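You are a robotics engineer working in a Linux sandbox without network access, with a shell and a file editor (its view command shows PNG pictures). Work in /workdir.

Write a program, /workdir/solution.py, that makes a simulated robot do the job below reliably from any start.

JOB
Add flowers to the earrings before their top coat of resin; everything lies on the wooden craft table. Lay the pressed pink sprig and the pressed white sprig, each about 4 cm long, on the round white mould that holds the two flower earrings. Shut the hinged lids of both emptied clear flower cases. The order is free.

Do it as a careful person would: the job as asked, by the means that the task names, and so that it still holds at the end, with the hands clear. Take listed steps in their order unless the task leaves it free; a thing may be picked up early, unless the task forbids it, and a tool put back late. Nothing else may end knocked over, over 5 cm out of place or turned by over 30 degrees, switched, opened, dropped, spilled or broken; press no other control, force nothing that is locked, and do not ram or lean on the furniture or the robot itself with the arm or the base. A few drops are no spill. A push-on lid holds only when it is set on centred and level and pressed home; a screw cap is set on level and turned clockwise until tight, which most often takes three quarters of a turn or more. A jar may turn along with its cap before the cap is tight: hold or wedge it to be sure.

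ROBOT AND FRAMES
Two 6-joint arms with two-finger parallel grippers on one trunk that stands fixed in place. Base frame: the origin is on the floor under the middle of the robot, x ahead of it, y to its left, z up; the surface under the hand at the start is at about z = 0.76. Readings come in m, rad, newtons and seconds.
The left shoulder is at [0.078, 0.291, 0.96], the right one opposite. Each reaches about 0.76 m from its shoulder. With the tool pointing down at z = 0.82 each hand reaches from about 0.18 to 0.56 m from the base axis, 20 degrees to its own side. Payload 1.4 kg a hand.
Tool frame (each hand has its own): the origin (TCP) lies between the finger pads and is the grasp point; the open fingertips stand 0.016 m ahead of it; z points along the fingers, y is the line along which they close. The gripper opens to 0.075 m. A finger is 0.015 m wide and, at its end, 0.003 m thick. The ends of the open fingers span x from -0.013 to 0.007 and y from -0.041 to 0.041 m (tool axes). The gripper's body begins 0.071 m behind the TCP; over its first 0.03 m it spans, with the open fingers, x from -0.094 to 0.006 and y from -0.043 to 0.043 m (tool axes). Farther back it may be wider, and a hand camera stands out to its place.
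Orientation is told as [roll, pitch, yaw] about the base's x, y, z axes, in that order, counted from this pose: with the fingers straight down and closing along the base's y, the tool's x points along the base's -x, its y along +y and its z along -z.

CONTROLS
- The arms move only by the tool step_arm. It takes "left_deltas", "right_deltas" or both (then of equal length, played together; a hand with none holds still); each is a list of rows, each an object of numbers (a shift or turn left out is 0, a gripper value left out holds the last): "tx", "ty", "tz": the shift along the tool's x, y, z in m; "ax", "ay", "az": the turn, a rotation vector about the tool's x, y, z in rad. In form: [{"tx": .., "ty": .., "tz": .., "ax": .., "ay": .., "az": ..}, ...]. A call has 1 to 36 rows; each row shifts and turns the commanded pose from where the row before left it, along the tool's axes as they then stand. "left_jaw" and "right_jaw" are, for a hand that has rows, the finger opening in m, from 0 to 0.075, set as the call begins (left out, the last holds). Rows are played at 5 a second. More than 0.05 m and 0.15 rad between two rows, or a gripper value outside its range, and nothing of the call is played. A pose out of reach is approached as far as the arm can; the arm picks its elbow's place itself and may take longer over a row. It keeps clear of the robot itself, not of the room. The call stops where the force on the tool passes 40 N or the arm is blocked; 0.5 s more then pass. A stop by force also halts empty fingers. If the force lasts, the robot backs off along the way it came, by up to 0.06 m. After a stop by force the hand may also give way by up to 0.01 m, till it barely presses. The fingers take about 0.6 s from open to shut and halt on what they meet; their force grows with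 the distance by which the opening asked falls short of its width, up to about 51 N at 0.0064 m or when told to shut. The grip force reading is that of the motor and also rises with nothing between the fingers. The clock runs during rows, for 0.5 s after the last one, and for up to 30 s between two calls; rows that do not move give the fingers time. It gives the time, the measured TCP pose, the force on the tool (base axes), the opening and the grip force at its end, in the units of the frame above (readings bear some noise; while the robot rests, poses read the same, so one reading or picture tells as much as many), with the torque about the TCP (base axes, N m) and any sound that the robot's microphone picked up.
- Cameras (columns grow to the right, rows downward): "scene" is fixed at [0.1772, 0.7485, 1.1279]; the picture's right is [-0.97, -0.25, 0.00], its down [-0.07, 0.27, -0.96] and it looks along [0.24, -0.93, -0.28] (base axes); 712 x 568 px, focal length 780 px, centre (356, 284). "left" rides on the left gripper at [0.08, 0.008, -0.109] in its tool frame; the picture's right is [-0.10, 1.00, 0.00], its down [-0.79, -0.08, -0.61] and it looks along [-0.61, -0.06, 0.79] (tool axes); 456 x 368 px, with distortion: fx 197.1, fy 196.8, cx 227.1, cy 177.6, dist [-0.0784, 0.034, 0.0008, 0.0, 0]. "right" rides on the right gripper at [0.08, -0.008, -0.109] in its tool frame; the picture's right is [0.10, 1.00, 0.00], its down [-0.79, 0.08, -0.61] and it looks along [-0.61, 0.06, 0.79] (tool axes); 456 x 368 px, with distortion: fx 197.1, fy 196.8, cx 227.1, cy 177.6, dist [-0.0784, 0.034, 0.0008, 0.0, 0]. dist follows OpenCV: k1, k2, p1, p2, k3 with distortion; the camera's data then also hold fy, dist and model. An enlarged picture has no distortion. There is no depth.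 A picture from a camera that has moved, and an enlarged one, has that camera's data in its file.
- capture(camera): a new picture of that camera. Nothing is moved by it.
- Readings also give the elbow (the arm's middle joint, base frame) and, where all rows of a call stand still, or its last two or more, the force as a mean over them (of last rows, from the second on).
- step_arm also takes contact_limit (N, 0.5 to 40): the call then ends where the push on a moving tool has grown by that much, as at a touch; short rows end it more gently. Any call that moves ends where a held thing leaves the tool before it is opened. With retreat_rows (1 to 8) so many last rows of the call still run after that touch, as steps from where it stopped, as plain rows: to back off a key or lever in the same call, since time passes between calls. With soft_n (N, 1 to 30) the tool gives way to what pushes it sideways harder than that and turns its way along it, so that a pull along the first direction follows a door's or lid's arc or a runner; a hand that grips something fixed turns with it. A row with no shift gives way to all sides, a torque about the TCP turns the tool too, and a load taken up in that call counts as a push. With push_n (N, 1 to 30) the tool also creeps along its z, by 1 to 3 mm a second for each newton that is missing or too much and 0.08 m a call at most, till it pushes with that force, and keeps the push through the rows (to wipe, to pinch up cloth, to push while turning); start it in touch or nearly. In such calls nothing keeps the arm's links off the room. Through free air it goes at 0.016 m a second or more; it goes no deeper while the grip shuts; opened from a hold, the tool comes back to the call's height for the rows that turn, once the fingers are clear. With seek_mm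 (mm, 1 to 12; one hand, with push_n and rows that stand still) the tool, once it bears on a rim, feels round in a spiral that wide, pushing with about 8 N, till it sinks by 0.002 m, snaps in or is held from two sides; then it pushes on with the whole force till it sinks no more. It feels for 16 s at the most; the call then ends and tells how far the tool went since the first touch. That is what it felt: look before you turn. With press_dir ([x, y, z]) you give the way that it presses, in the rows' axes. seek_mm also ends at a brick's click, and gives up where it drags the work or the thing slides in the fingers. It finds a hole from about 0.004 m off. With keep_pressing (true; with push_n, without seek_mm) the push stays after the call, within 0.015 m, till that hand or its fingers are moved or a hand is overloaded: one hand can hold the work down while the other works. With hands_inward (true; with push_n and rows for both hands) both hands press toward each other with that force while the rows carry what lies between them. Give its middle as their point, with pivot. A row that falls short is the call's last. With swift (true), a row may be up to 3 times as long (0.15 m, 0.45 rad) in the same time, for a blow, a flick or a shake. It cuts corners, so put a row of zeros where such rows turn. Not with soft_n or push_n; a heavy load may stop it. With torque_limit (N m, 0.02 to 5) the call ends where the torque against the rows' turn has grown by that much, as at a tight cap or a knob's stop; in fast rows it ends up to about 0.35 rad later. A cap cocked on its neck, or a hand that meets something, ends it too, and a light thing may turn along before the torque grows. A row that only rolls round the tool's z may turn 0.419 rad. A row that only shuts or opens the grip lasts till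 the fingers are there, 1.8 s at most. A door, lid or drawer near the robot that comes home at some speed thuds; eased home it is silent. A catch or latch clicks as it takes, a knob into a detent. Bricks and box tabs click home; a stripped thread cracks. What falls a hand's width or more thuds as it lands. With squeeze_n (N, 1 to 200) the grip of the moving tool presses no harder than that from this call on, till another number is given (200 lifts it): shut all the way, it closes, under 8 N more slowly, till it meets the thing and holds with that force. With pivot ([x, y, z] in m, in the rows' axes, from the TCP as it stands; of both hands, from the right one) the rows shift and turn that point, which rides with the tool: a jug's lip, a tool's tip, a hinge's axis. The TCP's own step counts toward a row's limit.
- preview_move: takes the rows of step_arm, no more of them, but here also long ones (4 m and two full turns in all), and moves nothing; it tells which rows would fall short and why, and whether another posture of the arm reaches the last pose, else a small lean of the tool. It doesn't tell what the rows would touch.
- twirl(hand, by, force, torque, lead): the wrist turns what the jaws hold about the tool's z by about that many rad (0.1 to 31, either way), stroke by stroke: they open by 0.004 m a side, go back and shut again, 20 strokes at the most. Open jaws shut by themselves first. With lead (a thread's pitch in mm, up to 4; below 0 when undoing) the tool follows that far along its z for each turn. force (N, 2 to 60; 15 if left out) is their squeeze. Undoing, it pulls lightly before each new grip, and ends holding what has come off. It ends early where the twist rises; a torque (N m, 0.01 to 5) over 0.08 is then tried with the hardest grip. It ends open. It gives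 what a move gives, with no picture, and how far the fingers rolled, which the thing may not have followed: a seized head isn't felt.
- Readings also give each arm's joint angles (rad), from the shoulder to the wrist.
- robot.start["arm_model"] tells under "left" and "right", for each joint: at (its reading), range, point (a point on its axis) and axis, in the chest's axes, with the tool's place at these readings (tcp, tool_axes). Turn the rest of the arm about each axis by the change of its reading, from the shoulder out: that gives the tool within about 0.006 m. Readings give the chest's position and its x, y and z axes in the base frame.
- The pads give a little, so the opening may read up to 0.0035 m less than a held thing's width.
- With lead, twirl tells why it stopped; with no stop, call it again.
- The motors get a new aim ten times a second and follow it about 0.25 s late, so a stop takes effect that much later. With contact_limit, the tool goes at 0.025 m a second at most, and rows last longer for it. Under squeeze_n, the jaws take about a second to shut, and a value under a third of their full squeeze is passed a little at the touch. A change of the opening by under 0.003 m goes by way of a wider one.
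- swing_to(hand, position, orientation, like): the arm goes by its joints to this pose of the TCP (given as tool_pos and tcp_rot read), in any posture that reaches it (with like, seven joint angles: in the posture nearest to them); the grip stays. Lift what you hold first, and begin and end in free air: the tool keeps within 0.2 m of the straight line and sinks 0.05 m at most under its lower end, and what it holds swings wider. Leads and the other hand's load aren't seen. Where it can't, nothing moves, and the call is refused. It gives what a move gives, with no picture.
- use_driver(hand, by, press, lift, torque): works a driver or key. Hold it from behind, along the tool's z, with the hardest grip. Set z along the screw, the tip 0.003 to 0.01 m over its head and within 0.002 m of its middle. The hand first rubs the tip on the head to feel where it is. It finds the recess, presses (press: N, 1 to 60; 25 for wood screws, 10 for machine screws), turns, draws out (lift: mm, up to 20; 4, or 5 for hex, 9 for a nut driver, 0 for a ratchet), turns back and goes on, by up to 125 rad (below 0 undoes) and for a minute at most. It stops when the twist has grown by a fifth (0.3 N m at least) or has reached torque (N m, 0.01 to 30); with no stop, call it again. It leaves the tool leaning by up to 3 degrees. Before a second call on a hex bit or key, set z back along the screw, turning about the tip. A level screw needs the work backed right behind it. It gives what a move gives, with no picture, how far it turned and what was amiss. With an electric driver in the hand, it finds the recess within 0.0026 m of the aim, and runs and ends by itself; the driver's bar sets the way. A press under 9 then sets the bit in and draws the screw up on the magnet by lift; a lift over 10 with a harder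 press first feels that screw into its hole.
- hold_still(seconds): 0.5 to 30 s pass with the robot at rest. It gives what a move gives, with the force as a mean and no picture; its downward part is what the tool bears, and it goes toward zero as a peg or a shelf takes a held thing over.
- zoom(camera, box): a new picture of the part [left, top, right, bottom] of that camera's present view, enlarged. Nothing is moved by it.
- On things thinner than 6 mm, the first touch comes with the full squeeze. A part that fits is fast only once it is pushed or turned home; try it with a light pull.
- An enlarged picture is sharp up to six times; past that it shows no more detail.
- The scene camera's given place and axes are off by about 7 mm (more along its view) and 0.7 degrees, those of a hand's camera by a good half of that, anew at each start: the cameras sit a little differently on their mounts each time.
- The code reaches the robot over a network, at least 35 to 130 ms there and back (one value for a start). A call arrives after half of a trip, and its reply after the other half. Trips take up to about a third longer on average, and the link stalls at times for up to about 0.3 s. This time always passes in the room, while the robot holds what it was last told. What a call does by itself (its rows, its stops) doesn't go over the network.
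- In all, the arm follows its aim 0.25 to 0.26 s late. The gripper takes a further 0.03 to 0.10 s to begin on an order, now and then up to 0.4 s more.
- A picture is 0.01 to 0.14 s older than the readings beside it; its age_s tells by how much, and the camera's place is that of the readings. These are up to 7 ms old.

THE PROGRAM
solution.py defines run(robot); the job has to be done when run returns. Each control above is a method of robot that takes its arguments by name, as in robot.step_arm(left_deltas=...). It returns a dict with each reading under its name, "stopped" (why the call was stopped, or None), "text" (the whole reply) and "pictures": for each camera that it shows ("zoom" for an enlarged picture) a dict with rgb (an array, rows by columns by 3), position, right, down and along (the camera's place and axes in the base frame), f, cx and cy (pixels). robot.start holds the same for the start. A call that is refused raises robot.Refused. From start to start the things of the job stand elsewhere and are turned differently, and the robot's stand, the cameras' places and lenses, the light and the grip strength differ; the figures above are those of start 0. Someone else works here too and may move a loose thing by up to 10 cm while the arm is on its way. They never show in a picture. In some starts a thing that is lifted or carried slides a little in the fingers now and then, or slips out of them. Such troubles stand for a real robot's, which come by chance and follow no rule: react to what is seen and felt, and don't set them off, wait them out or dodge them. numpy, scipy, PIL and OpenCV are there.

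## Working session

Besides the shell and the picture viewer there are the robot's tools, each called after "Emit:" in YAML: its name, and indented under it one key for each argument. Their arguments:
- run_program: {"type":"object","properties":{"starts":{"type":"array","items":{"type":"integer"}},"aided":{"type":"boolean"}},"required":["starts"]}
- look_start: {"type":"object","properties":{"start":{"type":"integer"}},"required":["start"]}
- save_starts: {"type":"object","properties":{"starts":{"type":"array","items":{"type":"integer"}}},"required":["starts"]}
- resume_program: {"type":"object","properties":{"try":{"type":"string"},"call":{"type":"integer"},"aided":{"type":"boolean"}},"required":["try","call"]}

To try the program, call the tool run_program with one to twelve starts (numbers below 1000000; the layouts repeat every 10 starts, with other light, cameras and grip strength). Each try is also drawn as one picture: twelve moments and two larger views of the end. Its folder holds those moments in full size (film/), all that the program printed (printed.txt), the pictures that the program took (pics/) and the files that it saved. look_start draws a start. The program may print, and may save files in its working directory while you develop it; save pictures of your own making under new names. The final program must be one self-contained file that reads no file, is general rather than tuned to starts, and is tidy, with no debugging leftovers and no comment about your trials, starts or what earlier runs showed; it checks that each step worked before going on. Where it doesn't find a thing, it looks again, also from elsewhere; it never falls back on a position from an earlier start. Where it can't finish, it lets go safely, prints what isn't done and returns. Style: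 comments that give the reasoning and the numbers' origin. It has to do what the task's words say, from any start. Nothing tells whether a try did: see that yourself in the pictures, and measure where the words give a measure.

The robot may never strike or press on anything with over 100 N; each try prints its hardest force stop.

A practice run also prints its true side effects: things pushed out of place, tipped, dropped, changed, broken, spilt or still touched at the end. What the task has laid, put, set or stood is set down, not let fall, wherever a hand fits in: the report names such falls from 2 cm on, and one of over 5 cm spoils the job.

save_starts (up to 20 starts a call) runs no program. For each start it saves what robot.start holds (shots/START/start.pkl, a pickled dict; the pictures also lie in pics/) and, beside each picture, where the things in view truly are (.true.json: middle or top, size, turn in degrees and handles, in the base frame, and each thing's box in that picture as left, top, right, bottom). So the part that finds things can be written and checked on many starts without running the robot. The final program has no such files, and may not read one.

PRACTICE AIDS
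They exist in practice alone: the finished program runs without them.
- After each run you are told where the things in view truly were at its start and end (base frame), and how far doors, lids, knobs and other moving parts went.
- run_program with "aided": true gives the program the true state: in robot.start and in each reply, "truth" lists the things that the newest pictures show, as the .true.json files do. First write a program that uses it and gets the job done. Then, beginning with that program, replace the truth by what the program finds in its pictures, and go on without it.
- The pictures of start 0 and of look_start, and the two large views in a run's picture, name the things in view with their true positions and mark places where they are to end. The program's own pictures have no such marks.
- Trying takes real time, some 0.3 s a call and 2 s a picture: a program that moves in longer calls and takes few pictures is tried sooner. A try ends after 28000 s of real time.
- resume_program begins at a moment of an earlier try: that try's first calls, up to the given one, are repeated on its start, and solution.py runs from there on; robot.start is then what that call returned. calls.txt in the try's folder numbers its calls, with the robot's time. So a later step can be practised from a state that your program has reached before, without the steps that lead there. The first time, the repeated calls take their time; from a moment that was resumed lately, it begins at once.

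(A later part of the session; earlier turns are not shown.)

```bash
cd /workdir; wc -l src/*.py; cat src/a_geom.py src/b_vision.py
```

```text
  381 src/a_geom.py
  320 src/b_vision.py
  193 src/c_arm.py
  515 src/d_job.py
 1409 total
"""Shut the two flower cases and lay the two pressed sprigs on the round white mould.

Each arm first looks the table over and works out from the wood's grain how far
its joints and its camera are off. The left arm then folds each lid down with one
finger and presses it home. The right arm pinches each sprig by its head, carries
it low and sets it down on the mould. Every step is checked by eye or by feel and
tried again if it did not take.

Lengths are in m and angles in rad, in the base frame unless said otherwise.
"""
from contextlib import suppress

import cv2
import numpy as np
from scipy import ndimage
from scipy.optimize import least_squares, minimize

# ---------------------------------------------------------------- geometry

TABLE_Z = 0.76      # given; every height below is counted from this plane
TIP_AHEAD = 0.016   # given: the fingertips stand this far ahead of the TCP
JAW_OPEN = 0.075    # given: widest opening
UP = np.array([0.0, 0.0, 1.0])
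FINGERS_DOWN = np.diag([-1.0, 1.0, -1.0])   # tool axes at zero roll, pitch, yaw


def turn(vector):
    """Rotation matrix of a rotation vector."""
    return cv2.Rodrigues(np.asarray(vector, float))[0]


def turn_vector(matrix):
    return cv2.Rodrigues(matrix)[0].ravel()


def heading(angle):
    """Level unit vector at that angle from the base's x."""
    return np.array([np.cos(angle), np.sin(angle), 0.0])


def wrap(angle):
    return (angle + np.pi) % (2 * np.pi) - np.pi


def above(point, height):
    """The point straight over `point`, `height` above the table."""
    return np.array([point[0], point[1], TABLE_Z + height])


def apart(a, b):
    """Level distance between two points."""
    return float(np.hypot(a[0] - b[0], a[1] - b[1]))


def blur(image, sigma):
    return cv2.GaussianBlur(image, (0, 0), sigma)


def disc(radius):
    """Round structuring element, radius in pixels."""
    span = np.arange(-int(radius), int(radius) + 1)
    return (np.hypot(*np.meshgrid(span, span)) <= radius).astype(np.uint8)


def sample(image, pixels):
    """Bilinear values of a one-channel image at (column, row) places."""
    return ndimage.map_coordinates(image, [pixels[..., 1], pixels[..., 0]], order=1)


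class View:
    """A picture, with its camera's place and axes (right, down, along)."""

    def __init__(self, picture):
        self.rgb = np.ascontiguousarray(picture["rgb"], np.uint8)
        self.focal = np.array([picture["f"], picture.get("fy", picture["f"])])
        # cx and cy count from the picture's corner, array indices from a pixel's middle.
        self.middle = np.array([picture["cx"], picture["cy"]]) - 0.5
        self.dist = np.array(picture.get("dist", np.zeros(5)), float)
        self.place = np.array(picture["position"], float)
        axes = np.stack([picture[k] for k in ("right", "down", "along")], 1)
        left, _, right = np.linalg.svd(axes)    # the given axes are rounded
        self.axes = left @ right
        self.free = np.ones(self.rgb.shape[:2], np.uint8)   # not hidden by the hand

    def project(self, points):
        local = (points - self.place) @ self.axes
        # The clip keeps points beside or behind the camera out of the picture.
        flat = np.clip(local[..., :2] / np.maximum(local[..., 2:], 1e-4), -3, 3)
        x, y = flat[..., 0], flat[..., 1]
        k1, k2, p1, p2, k3 = self.dist
        r2 = x * x + y * y
        gain = 1 + r2 * (k1 + r2 * (k2 + r2 * k3))
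        bent = np.stack([x * gain + 2 * p1 * x * y + p2 * (r2 + 2 * x * x),
                         y * gain + 2 * p2 * x * y + p1 * (r2 + 2 * y * y)], -1)
        return bent * self.focal + self.middle

    def rays(self, pixels):
        """Lines of sight in the camera's own axes."""
        lens = np.array([[self.focal[0], 0, self.middle[0]],
                         [0, self.focal[1], self.middle[1]], [0, 0, 1]])
        flat = cv2.undistortPoints(np.array(pixels, float).reshape(-1, 1, 2), lens, self.dist)
        return np.c_[flat.reshape(-1, 2), np.ones(len(flat))]


def meet_level(place, directions, z):
    """Where lines from `place` meet the level plane at z."""
    return place + directions * ((z - place[2]) / directions[..., 2:])


class Plan:
    """A view redrawn to scale, as seen from straight above, for one height.

    Rows run along `yaw` (the base's x if 0), columns a quarter turn left of it.
    """

    def __init__(self, view, centre, half, cell, yaw=0.0):
        span = np.arange(-round(half / cell), round(half / cell) + 1) * cell
        self.cell = cell
        self.points = (centre + span[:, None, None] * heading(yaw)
                       + span[None, :, None] * heading(yaw + np.pi / 2))
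        self.pixels = view.project(self.points).astype(np.float32)
        self.rgb = self.redraw(view.rgb)
        self.seen = cv2.remap(view.free, self.pixels, None, cv2.INTER_NEAREST) > 0

    def redraw(self, image):
        return cv2.remap(image, self.pixels, None, cv2.INTER_LINEAR,
                         borderMode=cv2.BORDER_REPLICATE)

    def point(self, row, column):
        corner = self.points[0, 0]
        return (corner + np.multiply.outer(row, self.points[1, 0] - corner)
                + np.multiply.outer(column, self.points[0, 1] - corner))


# -------------------------------------------------------------- kinematics

class Chain:
    """One arm's joints, from robot.start["arm_model"], with its own errors.

    The motors read a few degrees off the true joint angles and the camera sits
    a few millimetres off its given place. `errors` holds what calibrate() finds.
    """

    # Expected size of each error, from the robot's description: five joint
    # offsets (rad), the shoulder's sag (rad per m of reach), then the camera's
    # shift (m) and turn (rad) on its mount.
    ERROR_SIZES = np.array([0.02, 0.02, 0.06, 0.04, 0.05, 0.025,
                            0.004, 0.004, 0.005, 0.005, 0.005, 0.005])

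    def __init__(self, start, side):
        model = start["arm_model"][side]
        chest, chest_axes = np.array(start["chest position"]), np.array(start["chest axes"])
        self.rest = np.array(model["at"])
        self.limits = np.array(model["range"])
        self.axes = np.array(model["axis"]) @ chest_axes
        self.points = chest + np.array(model["point"]) @ chest_axes
        self.tcp = chest + np.array(model["tcp"]) @ chest_axes
        self.tool_axes = (np.array(model["tool_axes"]) @ chest_axes).T
        self.errors = np.zeros(len(self.ERROR_SIZES))

    def forward(self, angles):
        """TCP, tool axes and Jacobian at these joint angles."""
        rotation, shift, axes, points = np.eye(3), np.zeros(3), [], []
        for axis, point, change in zip(self.axes, self.points, angles - self.rest):
            axes.append(rotation @ axis)
            points.append(rotation @ point + shift)
            rotation = rotation @ turn(axis * change)
            shift = points[-1] - rotation @ point
        tcp = rotation @ self.tcp + shift
        jacobian = np.c_[np.cross(axes, tcp - np.array(points)), axes].T
        return tcp, rotation @ self.tool_axes, jacobian

    def inverse(self, tcp, tool_axes):
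        """Joint angles for a pose, and whether they reach it with room to spare."""
        angles = self.rest.copy()
        for _ in range(40):
            at, axes, jacobian = self.forward(angles)
            miss = np.r_[tcp - at, turn_vector(tool_axes @ axes.T)]
            if np.abs(miss).max() < 1e-4:
                break
            step = np.linalg.solve(jacobian.T @ jacobian + 1e-5 * np.eye(7), jacobian.T @ miss)
            step *= min(1.0, 0.4 / np.abs(step).max())
            angles = np.clip(angles + step, *self.limits.T)
        # 0.08 rad from each stop leaves room for corrections; the elbow keeps
        # 0.25 rad, since a stretched arm can no longer move along itself.
        both = np.array([angles, angles - self.slack(angles)])      # true and read
        spare = np.minimum(both - self.limits[:, 0], self.limits[:, 1] - both)
        roomy = np.all(spare >= [0.08, 0.08, 0, 0.25, 0.08, 0.08, 0.08])
        return angles, bool(np.abs(miss).max() < 1e-3 and roomy)

    def slack(self, angles):
        """True joint angles less the read ones.

        The first joint's offset only turns this arm's whole picture of the
        table, which does no harm as each arm works from its own camera.
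        """
        shoulder, elbow, *wrist, sag = self.errors[:6]
        reach = apart(self.forward(angles)[0], self.points[0])
        return np.array([0, shoulder + sag * reach, 0, elbow, *wrist])

    def correction(self, angles):
        """Turn and shift that carry a pose as read into the true pose."""
        read, read_axes, _ = self.forward(angles)
        true, true_axes, _ = self.forward(angles + self.slack(angles))
        rotation = true_axes @ read_axes.T
        return rotation, true - rotation @ read

    def true_camera(self, angles, place, axes):
        """The hand camera's true place and axes, from those given with a picture."""
        tool_axes = self.forward(angles)[1]
        rotation, shift = self.correction(angles)
        return (rotation @ (place + tool_axes @ self.errors[6:9]) + shift,
                rotation @ turn(tool_axes @ self.errors[9:]) @ axes)

    def order_for(self, tcp, tool_axes):
        """The pose to command so that the tool truly gets to this one."""
        angles = self.inverse(tcp, tool_axes)[0]
        rotation, shift = self.correction(angles - self.slack(angles))
        return rotation.T @ (tcp - shift), rotation.T @ tool_axes


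def read_pose(reply, side):
    roll, pitch, yaw = reply[side + "_tcp_rot"]
    axes = turn([0, 0, yaw]) @ turn([0, pitch, 0]) @ turn([roll, 0, 0]) @ FINGERS_DOWN
    return np.array(reply[side + "_tool_pos"], float), axes


class HandView(View):
    """A picture of a hand camera; `settle` corrects its place by the calibration."""

    def __init__(self, picture, reply, side):
        super().__init__(picture)
        self.given = self.place, self.axes
        self.angles = np.array(reply[side + "_joint angles"])
        self.jaw = reply[side + "_width"]
        self.candidates = {}    # by kind of thing, once this view has been searched
        tcp, tool_axes = read_pose(reply, side)
        self.mount = tool_axes.T @ (self.place - tcp), tool_axes.T @ self.axes

    def project_tool(self, points, errors):
        """Pixels of points given in the tool's frame."""
        local = (points - self.mount[0] - errors[6:9]) @ turn(errors[9:]) @ self.mount[1]
        return self.project(self.place + local @ self.axes.T)

    def settle(self, chain):
        self.place, self.axes = chain.true_camera(self.angles, *self.given)
        # Mask the fingers (wedges, measured in enlarged pictures) and the body.
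        self.free[:] = 1
        wedge = np.array([[0.006, -0.001, 0.017], [0.006, 0.004, 0.017],
                          [-0.009, -0.001, 0.017], [-0.009, 0.004, 0.017],
                          [0.008, 0.030, -0.058], [-0.094, 0.030, -0.058],
                          [0.008, -0.001, -0.071], [-0.094, -0.001, -0.058]])
        body = np.array([[x, y, z] for x in (0.008, -0.094) for y in (-0.07, 0.07)
                         for z in (-0.056, -0.15)])
        fingers = [(wedge + [0, self.jaw / 2, 0]) * [1, sign, 1] for sign in (-1, 1)]
        for part in fingers + [body]:
            corners = np.round(self.project_tool(part, chain.errors)).astype(np.int32)
            cv2.fillConvexPoly(self.free, cv2.convexHull(corners), 0)
        return self


# ------------------------------------------------------------- calibration

def log_colour(rgb):
    """Logarithms turn lighting and colour cast into offsets; 8 tames dark noise."""
    return np.log(rgb.astype(np.float32) + 8)


def bare_wood(plan):
    """Where a plan shows the table: the hue of most of it, and not black."""
    colour = blur(log_colour(plan.rgb), 0.001 / plan.cell)
    warmth, light = colour[..., 0] - colour[..., 2], colour[..., 0]
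    if not plan.seen.any():
        return plan.seen
    usual_warmth, usual_light = (np.percentile(v[plan.seen], 60) for v in (warmth, light))
    return plan.seen & (warmth > 0.45 * usual_warmth) & (light > usual_light - 1.2)


def grain_marks(view):
    """Recognisable spots of the wood grain: lines of sight and SIFT descriptors."""
    height = view.place[2] - TABLE_Z
    # Row 80 is the middle of the part of the picture that the hand leaves free.
    sight = view.rays([[view.middle[0], 80]])[0] @ view.axes.T
    plan = Plan(view, meet_level(view.place, sight, TABLE_Z), 0.9 * height, 0.001)
    grey = log_colour(view.rgb).mean(2)
    grain = np.clip(128 + 700 * plan.redraw(grey - blur(grey, 8)), 0, 255).astype(np.uint8)
    mask = cv2.erode(bare_wood(plan).astype(np.uint8), disc(8))
    sift = cv2.SIFT_create(contrastThreshold=0.02, edgeThreshold=15)
    spots = sorted(sift.detect(grain, mask), key=lambda spot: -spot.response)[:1500]
    if len(spots) < 20:
        return None
    spots, descriptors = sift.compute(grain, spots)
    columns, rows = np.array([spot.pt for spot in spots]).T
    points = plan.point(rows, columns)
    return points, (points - view.place) @ view.axes, descriptors


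def shared_marks(first, second):
    """Lines of sight, in each of two views, to up to 80 spots that both show."""
    pairs = np.array([(best.queryIdx, best.trainIdx) for best, other
                      in cv2.BFMatcher().knnMatch(first[2], second[2], k=2)
                      if best.distance < 0.8 * other.distance], int).reshape(-1, 2)
    # 6 degrees of error at 0.3 m, in both views, part a spot by 0.06 m at most.
    pairs = pairs[np.linalg.norm(first[0][pairs[:, 0]] - second[0][pairs[:, 1]], axis=1) < 0.06]
    if len(pairs) < 15:
        return None
    _, fits = cv2.findHomography(1000 * first[0][pairs[:, 0], :2],
                                 1000 * second[0][pairs[:, 1], :2], cv2.RANSAC, 1.5)
    if fits is None or fits.sum() < 15:
        return None
    pairs = pairs[fits.ravel() > 0][:80]
    return first[1][pairs[:, 0]], second[1][pairs[:, 1]]


def fingertip_corners(jaw):
    """The corner of each fingertip that stands highest in the hand's picture."""
    return np.array([[0.0055, sign * (jaw / 2 + 0.002), TIP_AHEAD] for sign in (-1, 1)])


def find_fingertips(view):
    """Pixels of those corners, dark against the wood, or None."""
    red = blur(view.rgb[..., 0].astype(np.float32), 1.0)
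    expected = view.project_tool(fingertip_corners(view.jaw), 0 * Chain.ERROR_SIZES)
    reach = int(0.1 * view.focal[0])    # 14 mm at the tips: three times the mount's error
    found = []
    for column, row in expected.astype(int):
        left, top = max(column - reach, 0), max(row - reach, 0)
        window = red[top:row + 2 * reach, left:column + reach]
        dark, light = np.percentile(window, 3), np.median(window[:reach])
< truncated lines 336-404 >
... sight = view.rays([[view.rgb.shape[1] / 2, view.rgb.shape[0] * 0.4]])[0] @ view.axes.T
    half = (view.place[2] - TABLE_Z) * min(1.1, 0.6 * view.rgb.shape[1] / view.focal[0])
    return Plan(view, meet_level(view.place, sight, TABLE_Z + height), half, 0.001)


def around(image, radius, count):
    """For each pixel, the image's values at `count` places on a circle round it."""
    angles = np.arange(count) * 2 * np.pi / count
    shifts = np.round(radius * np.c_[np.cos(angles), np.sin(angles)]).astype(int)
    return np.stack([np.roll(image, shift, (0, 1)) for shift in shifts])


def peaks(score, least, spacing):
    """Rows and columns of the local maxima over `least`, the best first."""
    tops = np.argwhere((score >= ndimage.maximum_filter(score, spacing)) & (score > least))
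    return sorted(map(tuple, tops), key=lambda top: -score[top])


def greenness(rgb):
    """Near zero for wood and for grey, above it for stems, far below for pink."""
    colour = log_colour(rgb)
    return colour[..., 1] - (colour[..., 0] + colour[..., 2]) / 2


def petal_hue(rgb, colour):
    """A hue that is higher on a sprig's head of that colour than on the wood."""
    if colour == "pink":
        return -greenness(rgb)
    return log_colour(rgb[..., 1]) - log_colour(rgb[..., 0])


def head_candidates(plan, colour):
    """Round spots of a head's size and hue on bare wood, as (contrast, place)."""
    cell = plan.cell
    hue = blur(petal_hue(plan.rgb, colour), 0.0015 / cell)
    inner, outer = 0.5 * HEAD_RADIUS / cell, 1.5 * HEAD_RADIUS / cell
    # The fourth lowest of 12 sides: the stem or a neighbour may spoil three.
    score = np.sort(around(hue, inner, 12) - around(hue, outer, 12), 0)[3]
    light = blur(log_colour(plan.rgb[..., 0]), 0.003 / cell)
    # Black things are grey in hue too, but a head is about as light as the wood.
    score[light < np.median(around(light, outer, 12), 0) - 0.45] = 0
    score[around(bare_wood(plan), outer, 12).mean(0) < 0.6] = 0
    score[~around(plan.seen, HEAD_RADIUS / cell, 12).all(0)] = 0
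    score = blur(score, 0.001 / cell)
    return [(score[top], plan.point(*top)) for top in peaks(score, 0.06, int(0.02 / cell))]


def stem_direction(view, head):
    """Angle of the green line that leaves a head, and how clearly it shows."""
    plan = Plan(view, head, STEM_END + 0.004, 0.0003)
    green = blur(greenness(plan.rgb), 1.5)
    angles = np.radians(np.arange(0.0, 360.0))
    along = np.stack([np.sin(angles), np.cos(angles)], -1)[:, None]     # (column, row)
    across = along[..., ::-1] * [1, -1] * 0.002 / plan.cell
    radii = np.linspace(HEAD_RADIUS + 0.003, STEM_END - 0.003, 20)[:, None] / plan.cell
    line = len(green) // 2 + along * radii
    beside = np.maximum(sample(green, line + across), sample(green, line - across))
    ridge = sample(green, line) - np.maximum(beside, np.median(green))
    score = np.median(ridge * sample(plan.seen.astype(np.float32), line), 1)
    return angles[np.argmax(score)], score.max()


class Sprig:
    """A sprig: its colour, the middle of its head, and the angle at which the stem leaves it."""

    def __init__(self, colour, place, stem=0.0):
        self.colour, self.place, self.stem = colour, place, stem
        self.middle = place + HEAD_TO_MIDDLE * heading(stem)
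        self.end = place + STEM_END * heading(stem)

    def gap_to(self, points):
        """Level distance of points from its outline."""
        offsets = (points - self.place) * [1, 1, 0]
        along = np.clip(offsets @ heading(self.stem), 0, STEM_END)
        from_stem = np.linalg.norm(offsets - along[..., None] * heading(self.stem), axis=-1)
        return np.minimum(from_stem, np.linalg.norm(offsets, axis=-1) - HEAD_RADIUS)

    def outline(self):
        rim = [heading(angle) * HEAD_RADIUS for angle in np.radians(np.arange(0, 360, 45))]
        return np.vstack([self.place + rim, np.linspace(self.place, self.end, 8)])

    def lies_on(self, mould):
        """Head inside the rim and middle 12 mm inside it: then it cannot tip off."""
        return (apart(self.place, mould.place) < MOULD_RADIUS
                and apart(self.middle, mould.place) < MOULD_RADIUS - 0.012)


def sprig_candidates(view, colour):
    plan = whole_plan(view, SPRIG_HEIGHT)
    return [(contrast, Sprig(colour, head)) for contrast, head in head_candidates(plan, colour)]


def find_sprig(view, near, colour, within):
    """The sprig within that distance of `near`, and at its height, in an enlarged view.

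    A head is a rosette of seven florets 5.6 mm apart, each with an eye that is
    greener than its petals. That shows on the wood and on the white mould alike,
    and the loose flowers in the earrings form no such figure.
    """
    plan = Plan(view, near, within + 0.012, 0.0004)
    if not plan.seen.any():
        return None
    green = blur(greenness(plan.rgb), 1.0)
    green -= np.median(green[plan.seen])
    head = disc(0.8 * HEAD_RADIUS / plan.cell)
    pink_share = cv2.filter2D(np.float32(green < -0.1), -1, head / head.sum())
    if colour == "white":
        green = np.maximum(green, 0)    # or every gap between pink specks would be an eye
    eyes = cv2.dilate(blur(green, 2) - blur(green, 5), disc(2)) * plan.seen
    ring = around(eyes, 0.0056 / plan.cell, 36).reshape(6, 6, *eyes.shape)
    rosette = np.minimum(eyes, ring.min(0).max(0))      # its weakest eye, at its best turn
    rosette = blur(rosette * (pink_share > 0.6 if colour == "pink" else pink_share < 0.06), 1.5)
    for top in peaks(rosette, 0.012, 31):
        place = plan.point(*top)
        stem, clearness = stem_direction(view, place)
        note("sprig", colour, place.round(4), round(float(rosette[top]), 3), round(np.degrees(stem)), round(float(clearness), 3))  # DEV
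        # A sprig scores 0.03 or more on each; the earrings 0.04 at most on both together.
        if apart(place, near) < within and min(rosette[top], 0.04) + clearness > 0.05:
            return Sprig(colour, place, stem)
    return None


class Mould:
    def __init__(self, place):
        self.place = above(place, MOULD_HEIGHT)     # the middle of its top


def mould_candidates(view):
    """Discs of the mould's size that are both cooler and lighter than their ground.

    Size tells it from the palette and the teardrop mould, hue from the beige dish,
    lightness from the dark blue one. At half its height the outline of top and
    side is centred on its axis.
    """
    plan = whole_plan(view, MOULD_HEIGHT / 2)
    colour = blur(log_colour(plan.rgb), 1.5)
    inner, outer = MOULD_RADIUS / plan.cell - 4, MOULD_RADIUS / plan.cell + 4
    rim = np.min([around(image, inner, 24) - around(image, outer, 24)
                  for image in (colour[..., 2] - colour[..., 0], colour[..., 1:].mean(2))], 0)
    seen = around(plan.seen, inner, 24) & around(plan.seen, outer, 24)
    count, ranked = seen.sum(0), np.sort(np.where(seen, rim, 9), 0)
    # The weaker half of the sides in view counts, less a fifth that neighbours may spoil.
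    ranks = np.multiply.outer([0.2, 0.3, 0.4, 0.5], count).astype(int)
    score = blur(np.take_along_axis(ranked, ranks, 0).mean(0) * (count >= 14), 1.5)
    return [(score[top], Mould(plan.point(*top))) for top in peaks(score, 0.1, 41)]


def rough_heights(plan):
    """Cautious heights of what a plan shows; there is no depth to measure them.

    The tall things within reach (resin bottle, its cap) are black and up to
    0.05 m high; dishes, moulds and shut cases stay under 0.016 m.
    """
    wood = bare_wood(plan)
    if not wood.any():
        return np.full(wood.shape, TALL)
    light = blur(log_colour(plan.rgb).max(2), 1.0)
    green = blur(greenness(plan.rgb), 0.7)
    heights = np.where(wood, 0.0, LOW)
    heights[wood & (green > np.median(green[wood]) + 0.06)] = 2 * SPRIG_HEIGHT
    black = (light < np.median(light[wood]) - 1.0).astype(np.uint8)
    heights[cv2.morphologyEx(black, cv2.MORPH_OPEN, disc(3)) > 0] = TALL    # no thin shadows
    return heights


class Relief:
    """Heights round a place on a 1 mm grid, each from the newest view that shows it."""

    def __init__(self, views, centre, half=0.12):
        self.heights = TALL     # where none does
        for view in views:
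            plan = Plan(view, above(centre, 0), half, 0.001)
            self.heights = np.where(plan.seen, rough_heights(plan), self.heights)
        self.points = plan.points

    def add_mould(self, mould, laid):
        """Enter the mould at its true height, and the sprigs that lie on it."""
        distance = np.linalg.norm((self.points - mould.place)[..., :2], axis=2)
        self.heights[distance < MOULD_RADIUS] = MOULD_HEIGHT
        for sprig in laid:
            self.heights[sprig.gap_to(self.points) < 0.001] = MOULD_HEIGHT + 3 * SPRIG_HEIGHT

    def leave_out(self, sprig):
        self.heights[sprig.gap_to(self.points) < 0.003] = 0     # with the blur round it

    def widened(self, margin):
        """A function: the greatest height within `margin` of each of some points."""
        heights = np.zeros_like(self.heights)
        for level in np.unique(self.heights):
            heights[ndimage.distance_transform_edt(self.heights < level) <= 1000 * margin] = level
        corner = self.points[0, 0]
        return lambda points: sample(heights, np.round(1000 * (points - corner))[:, 1::-1])

    def bump_counter(self, margin):
        """A function: how many of some points would come within `margin` of a thing."""
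        height = self.widened(margin)
        return lambda points: int(np.sum(TABLE_Z + height(points) > points[:, 2] + 0.0015))


class Case:
    """A clear case: its middle, the angle from there to its hinge, its lid's angle."""

    def __init__(self, place, yaw, lid=0.0):
        self.place, self.yaw, self.lid = above(place, 0), yaw, lid
        self.back, self.side = heading(yaw), heading(yaw + np.pi / 2)
        self.hinge = self.place + HINGE_BACK * self.back + HINGE_HEIGHT * UP

    def on_lid(self, angle, radius):
        """Point on the lid's middle line, with the lid that far open."""
        return self.hinge + radius * (np.sin(angle) * UP - np.cos(angle) * self.back)

    def frame(self, near, far):
        """Points along the four sides of a rectangle as wide as the case."""
        steps = np.linspace(0.08, 0.92, 24)[:, None]    # the corners are rounded
        half = self.side * CASE_WIDTH / 2
        corners = [near - half, far - half, far + half, near + half, near - half]
        return np.array([a + steps * (b - a) for a, b in zip(corners, corners[1:])])

    def body_lines(self):
        reach = self.back * CASE_DEPTH / 2
        return np.vstack([self.frame(self.place + z * UP - reach, self.place + z * UP + reach)
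                          for z in (0.001, CASE_HEIGHT - 0.0005)])

    def lid_lines(self, angle):
        """The lid's three free sides."""
        return self.frame(self.on_lid(angle, 0.002), self.on_lid(angle, LID_LENGTH))[:3]


def edge_lines(view, distance):
    """0 to 1: thin lines that are greyer than the wood, as clear plastic's edges are."""
    colour = log_colour(view.rgb)
    cool = blur(colour[..., 2] - colour[..., 0], 0.7)
    width = max(2.5, 0.003 * view.focal[0] / distance)  # wider things are no such line
    lines = cv2.morphologyEx(cool, cv2.MORPH_TOPHAT, disc(width))
    return np.clip((lines - np.median(lines)) / 0.2, 0, 1) * view.free


def case_candidates(view):
    """Rectangles of a case's size, at any angle, as (strength, case)."""
    centre = whole_plan(view, CASE_HEIGHT / 2)
    count = len(centre.points) // 2
    middle = centre.points[count, count]
    lines = edge_lines(view, np.linalg.norm(middle - view.place))
    deep, wide = round(500 * CASE_DEPTH), round(500 * CASE_WIDTH)   # half sides, in cells
    found = []
    for yaw in np.radians(np.arange(-90, 90, 5)):
        plan = Plan(view, middle, count * 0.001, 0.001, yaw)
        flat = blur(plan.redraw(lines) * plan.seen, 2.0)    # takes in both rim and floor
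        long_sides, short_sides = cv2.blur(flat, (2 * wide, 1)), cv2.blur(flat, (1, 2 * deep))
        score = np.min([np.roll(long_sides, deep, 0), np.roll(long_sides, -deep, 0),
                        np.roll(short_sides, wide, 1), np.roll(short_sides, -wide, 1)], 0)
        score -= cv2.blur(flat, (wide, deep))               # a case is empty inside
        found += [(score[top], Case(plan.point(*top), yaw)) for top in peaks(score, 0.08, 31)]
    return found


def line_strength(view, lines, points):
    """Mean of `lines` along each row of points, over those that the view shows."""
    pixels = view.project(points)
    seen = sample(view.free, pixels) > 0
    return (sample(lines, pixels) * seen).sum(-1) / np.maximum(seen.sum(-1), 8)


def fit_case(view, guess):
    """The case near `guess` with its lid's angle, from an enlarged view, or None."""
    distance = np.linalg.norm(guess.place - view.place)
    lines = edge_lines(view, distance)
    per_mm = 0.001 * view.focal[0] / distance

    def moved(change):      # mm, mm, degrees
        return Case(guess.place + np.r_[change[:2], 0] / 1000, guess.yaw + np.radians(change[2]))

    def weakness(change, image):
        return -np.sqrt(line_strength(view, image, moved(change).body_lines())).mean()

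    rough, fine = blur(lines, 1.5 * per_mm), blur(lines, 0.4 * per_mm)
    grid = [(x, y, a) for x in range(-12, 13, 2) for y in range(-12, 13, 3) for a in (-5, 0, 5)]
    change = np.array(min(grid, key=lambda c: weakness(c, rough)), float)
    for image in (rough, fine):
        simplex = change + np.vstack([np.zeros(3), 1.5 * np.eye(3)])
        change = minimize(weakness, change, (image,), "Nelder-Mead",
                          options={"initial_simplex": simplex, "xatol": 0.05}).x
    body = moved(change)
    sides = line_strength(view, fine, body.body_lines())
    # The lid is sought among the lines that the body leaves unexplained, on either
    # long side. A shut lid lies on the rim, so it leaves none.
    rest = fine.copy()
    either_way = [Case(body.place, body.yaw), Case(body.place, body.yaw + np.pi)]
    shut = [case.frame(case.hinge, case.on_lid(0, LID_LENGTH)) for case in either_way]
    for line in np.round(view.project(np.vstack([body.body_lines(), *shut]))).astype(np.int32):
        cv2.polylines(rest, [line], False, 0, max(2, round(3 * per_mm)))
    angles = np.radians(np.arange(10.0, 131.0))
    lids = []
    for case in either_way:
        scores = line_strength(view, rest, np.array([case.lid_lines(a) for a in angles]))
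        scores = np.sqrt(scores[:, 1] * (scores[:, 0] + scores[:, 2]) / 2)
        lids.append((scores.max(), wrap(case.yaw), angles[np.argmax(scores)]))
    strength, yaw, lid = max(lids)
    note("case", body.place.round(4), sides.round(2), [(round(float(s), 2), round(float(np.degrees(y)), 1), round(np.degrees(a))) for s, y, a in lids])  # DEV
    if np.sort(sides)[1] < 0.25:
        return None
    return Case(body.place, yaw, lid) if strength > 0.3 else body
```

```bash
cd /workdir; cat src/c_arm.py
```

```text
# ------------------------------------------------------------------ motion

def tool_axes_for(yaw, lean=0.0, toward=0.0):
    """Fingers down, turned by `yaw`, their tips leaning by `lean` toward that angle."""
    return turn(-lean * heading(toward + np.pi / 2)) @ turn(yaw * UP) @ FINGERS_DOWN


def yaw_of(axes):
    return np.arctan2(-axes[1, 0] - axes[0, 1], axes[1, 1] - axes[0, 0])


def lean_of(axes):
    return float(np.arccos(np.clip(-axes[2, 2], -1, 1)))


class Arm:
    """Moves one hand and takes its pictures.

    Places are true ones, of the point midway between the fingertips' ends.
    """

    def __init__(self, robot, side):
        self.robot, self.side = robot, side
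        self.chain = Chain(robot.start, side)
        self.reply = robot.start
        self.order = read_pose(robot.start, side)   # rows add to the last ordered pose
        self.views = []                             # whole pictures, the newest last

    def reading(self, name):
        return self.reply[f"{self.side}_{name}"]

    def pose(self):
        """True place of the fingertips and true tool axes."""
        tcp, axes = read_pose(self.reply, self.side)
        rotation, shift = self.chain.correction(np.array(self.reading("joint angles")))
        return rotation @ (tcp + TIP_AHEAD * axes[:, 2]) + shift, rotation @ axes

    def outward(self, point):
        """Angle from this arm's base to a point."""
        away = point - self.chain.points[0]
        return np.arctan2(away[1], away[0])

    def distance(self, point):
        return apart(point, self.chain.points[0])

    def elbow_bend(self, tip, axes):
        return self.chain.inverse(tip - TIP_AHEAD * axes[:, 2], axes)[0][3]

    def stance(self, point, yaw, offset=(0, 0, 0), leans=(0.0, 0.8)):
        """The most upright (tip, axes) that brings a spot of the tool to a point, or None.

        `offset` is that spot, in tool axes from between the fingertips. Leaning
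        the fingers outward lengthens the arm's reach.
        """
        for lean in np.arange(leans[0], leans[1] + 0.01, 0.05):
            axes = tool_axes_for(yaw, lean, self.outward(point))
            tip = point - axes @ offset
            if self.chain.inverse(tip - TIP_AHEAD * axes[:, 2], axes)[1]:
                return tip, axes
        return None

    def raised(self, tip, axes, height):
        """That pose at another height, leaning more if the arm needs it there."""
        tip = above(tip, height)
        return self.stance(tip, yaw_of(axes), leans=(lean_of(axes), 1.0)) or (tip, axes)

    def play(self, rows, jaw=None, **options):
        """Play rows; False if they were cut short."""
        if jaw is not None:
            options[self.side + "_jaw"] = jaw
        for first in range(0, len(rows), 36):
            options[self.side + "_deltas"] = rows[first:first + 36]
            self.reply = self.robot.step_arm(**options)
            log_move(self)  # DEV
            if self.reply["stopped"] or "out of reach" in self.reply["text"]:
                self.order = read_pose(self.reply, self.side)   # the robot does the same
                return False
        return True

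    def rows_through(self, poses, pace, spin_pace):
        """Rows through (tip, axes) poses in straight lines, and the pose they end on."""
        rows, (at, now) = [], self.order
        for tip, axes in poses:
            goal, goal_axes = self.chain.order_for(tip - TIP_AHEAD * axes[:, 2], axes)
            spin = turn_vector(now.T @ goal_axes)
            count = int(max(np.linalg.norm(goal - at) / pace, np.linalg.norm(spin) / spin_pace)) + 1
            for _ in range(count):
                values = np.r_[now.T @ (goal - at), spin] / count
                rows.append(dict(zip(("tx", "ty", "tz", "ax", "ay", "az"), map(float, values))))
                now = now @ turn(spin / count)
            at = goal
        return rows, (at, now)

    def allows(self, poses):
        """Whether the robot, which knows its own body, would get to all these poses."""
        rows = self.rows_through(poses, 0.1, 1.0)[0]
        reply = self.robot.preview_move(**{self.side + "_deltas": rows})
        "short" in reply["text"] and note("preview", reply["text"][:110])  # DEV
        return "fall short" not in reply["text"]

    def follow(self, poses, pace=0.03, **options):
        """Go through the poses at `pace` m a row; 0.14 rad is just under a row's limit."""
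        rows, self.order = self.rows_through(poses, pace, 0.14)
        return self.play(rows, **options)

    def move(self, tip, axes, **options):
        return self.follow([(tip, axes)], **options)

    def nudge(self, shift):
        """Shift the ordered pose by a vector in base axes, at 0.01 m a second."""
        at, axes = self.order
        self.order = at + shift, axes
        count = int(np.linalg.norm(shift) / 0.002) + 1
        return self.play([dict(zip(("tx", "ty", "tz"), map(float, shift @ axes / count)))] * count)

    def ease_to(self, tip, axes, tolerance):
        """Come down to a pose; True if the fingertips got within `tolerance` sideways.

        Friction leaves the hand up to 10 mm off its order, and differently after
        each move, so every short step orders what the readings say is left.
        """
        moving = self.move(tip + 0.016 * UP, axes, pace=0.01)
        for _ in range(12):
            miss = tip - self.pose()[0]
            aside = np.hypot(*miss[:2]) > tolerance / 2
            held_up = read_pose(self.reply, self.side)[0][2] - self.order[0][2] > 0.016
            if not moving or held_up or (miss[2] > -0.001 and not aside):
                break
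            moving = self.nudge(np.r_[0.6 * miss[:2] * aside, np.clip(miss[2], -0.007, 0)])
        tip_now = self.pose()[0]
        return moving and apart(tip, tip_now) < tolerance and tip_now[2] < tip[2] + 0.003

    def bear_down(self, push, travel):
        """Go on down till the hand has stayed `push` m behind; False if it never does.

        The joints give about 1 N a mm, which is a finer measure than the force reading.
        """
        start, ordered = self.pose()[0][2], 0.0
        while True:
            sunk = start - self.pose()[0][2]
            if ordered - sunk >= push or sunk > travel:
                return sunk <= travel
            step = min(0.005, push + 0.001 - (ordered - sunk))
            if not self.nudge(-step * UP):
                return False
            ordered += step

    def slide(self, shift):
        """Drag the fingertips, as they bear down, by a level vector.

        Friction keeps them up to 0.03 m behind the order, so the readings end it.
        """
        start, length = self.pose()[0], np.linalg.norm(shift)
        way = shift / length
        for _ in range(round((length + 0.03) / 0.008)):
            if (self.pose()[0] - start) @ way > length - 0.004 or not self.nudge(0.008 * way):
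                break

    def rise(self, height):
        """Straight up, if the fingertips are lower than that."""
        tip, axes = self.pose()
        if tip[2] < TABLE_Z + height - 0.015:
            self.move(*self.raised(tip, axes, height), pace=0.015)

    def wait(self, rows, **options):
        return self.play([{}] * rows, **options)

    def look(self, box=None):
        """A picture of the hand's camera, or of that part of it enlarged."""
        if box is None:
            picture = self.robot.capture(camera=self.side)["pictures"][self.side]
        else:
            picture = self.robot.zoom(camera=self.side, box=box)["pictures"]["zoom"]
        log_picture(self, picture)  # DEV
        view = HandView(picture, self.reply, self.side).settle(self.chain)
        if box is None:
            self.views.append(view)
        return view

    def look_at(self, point, radius):
        """An enlarged picture of what lies within `radius` of a point."""
        lens = HandView(self.robot.start["pictures"][self.side], self.robot.start, self.side)
        tip, axes = self.pose()
        local = axes.T @ (point - tip) + [0, 0, TIP_AHEAD]
        pixels = lens.project_tool(local + radius * np.vstack([np.eye(3), -np.eye(3)]),
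                                   self.chain.errors)
        size = np.array(lens.rgb.shape[1::-1])
        # The box keeps the picture's shape, stays inside it and enlarges up to 6 times.
        half = size * np.clip((np.ptp(pixels, axis=0) / size).max(), 1 / 6, 1) / 2
        middle = np.clip((pixels.min(0) + pixels.max(0)) / 2, half, size - half)
        return self.look([int(edge) for edge in np.r_[middle - half, middle + half]])
```

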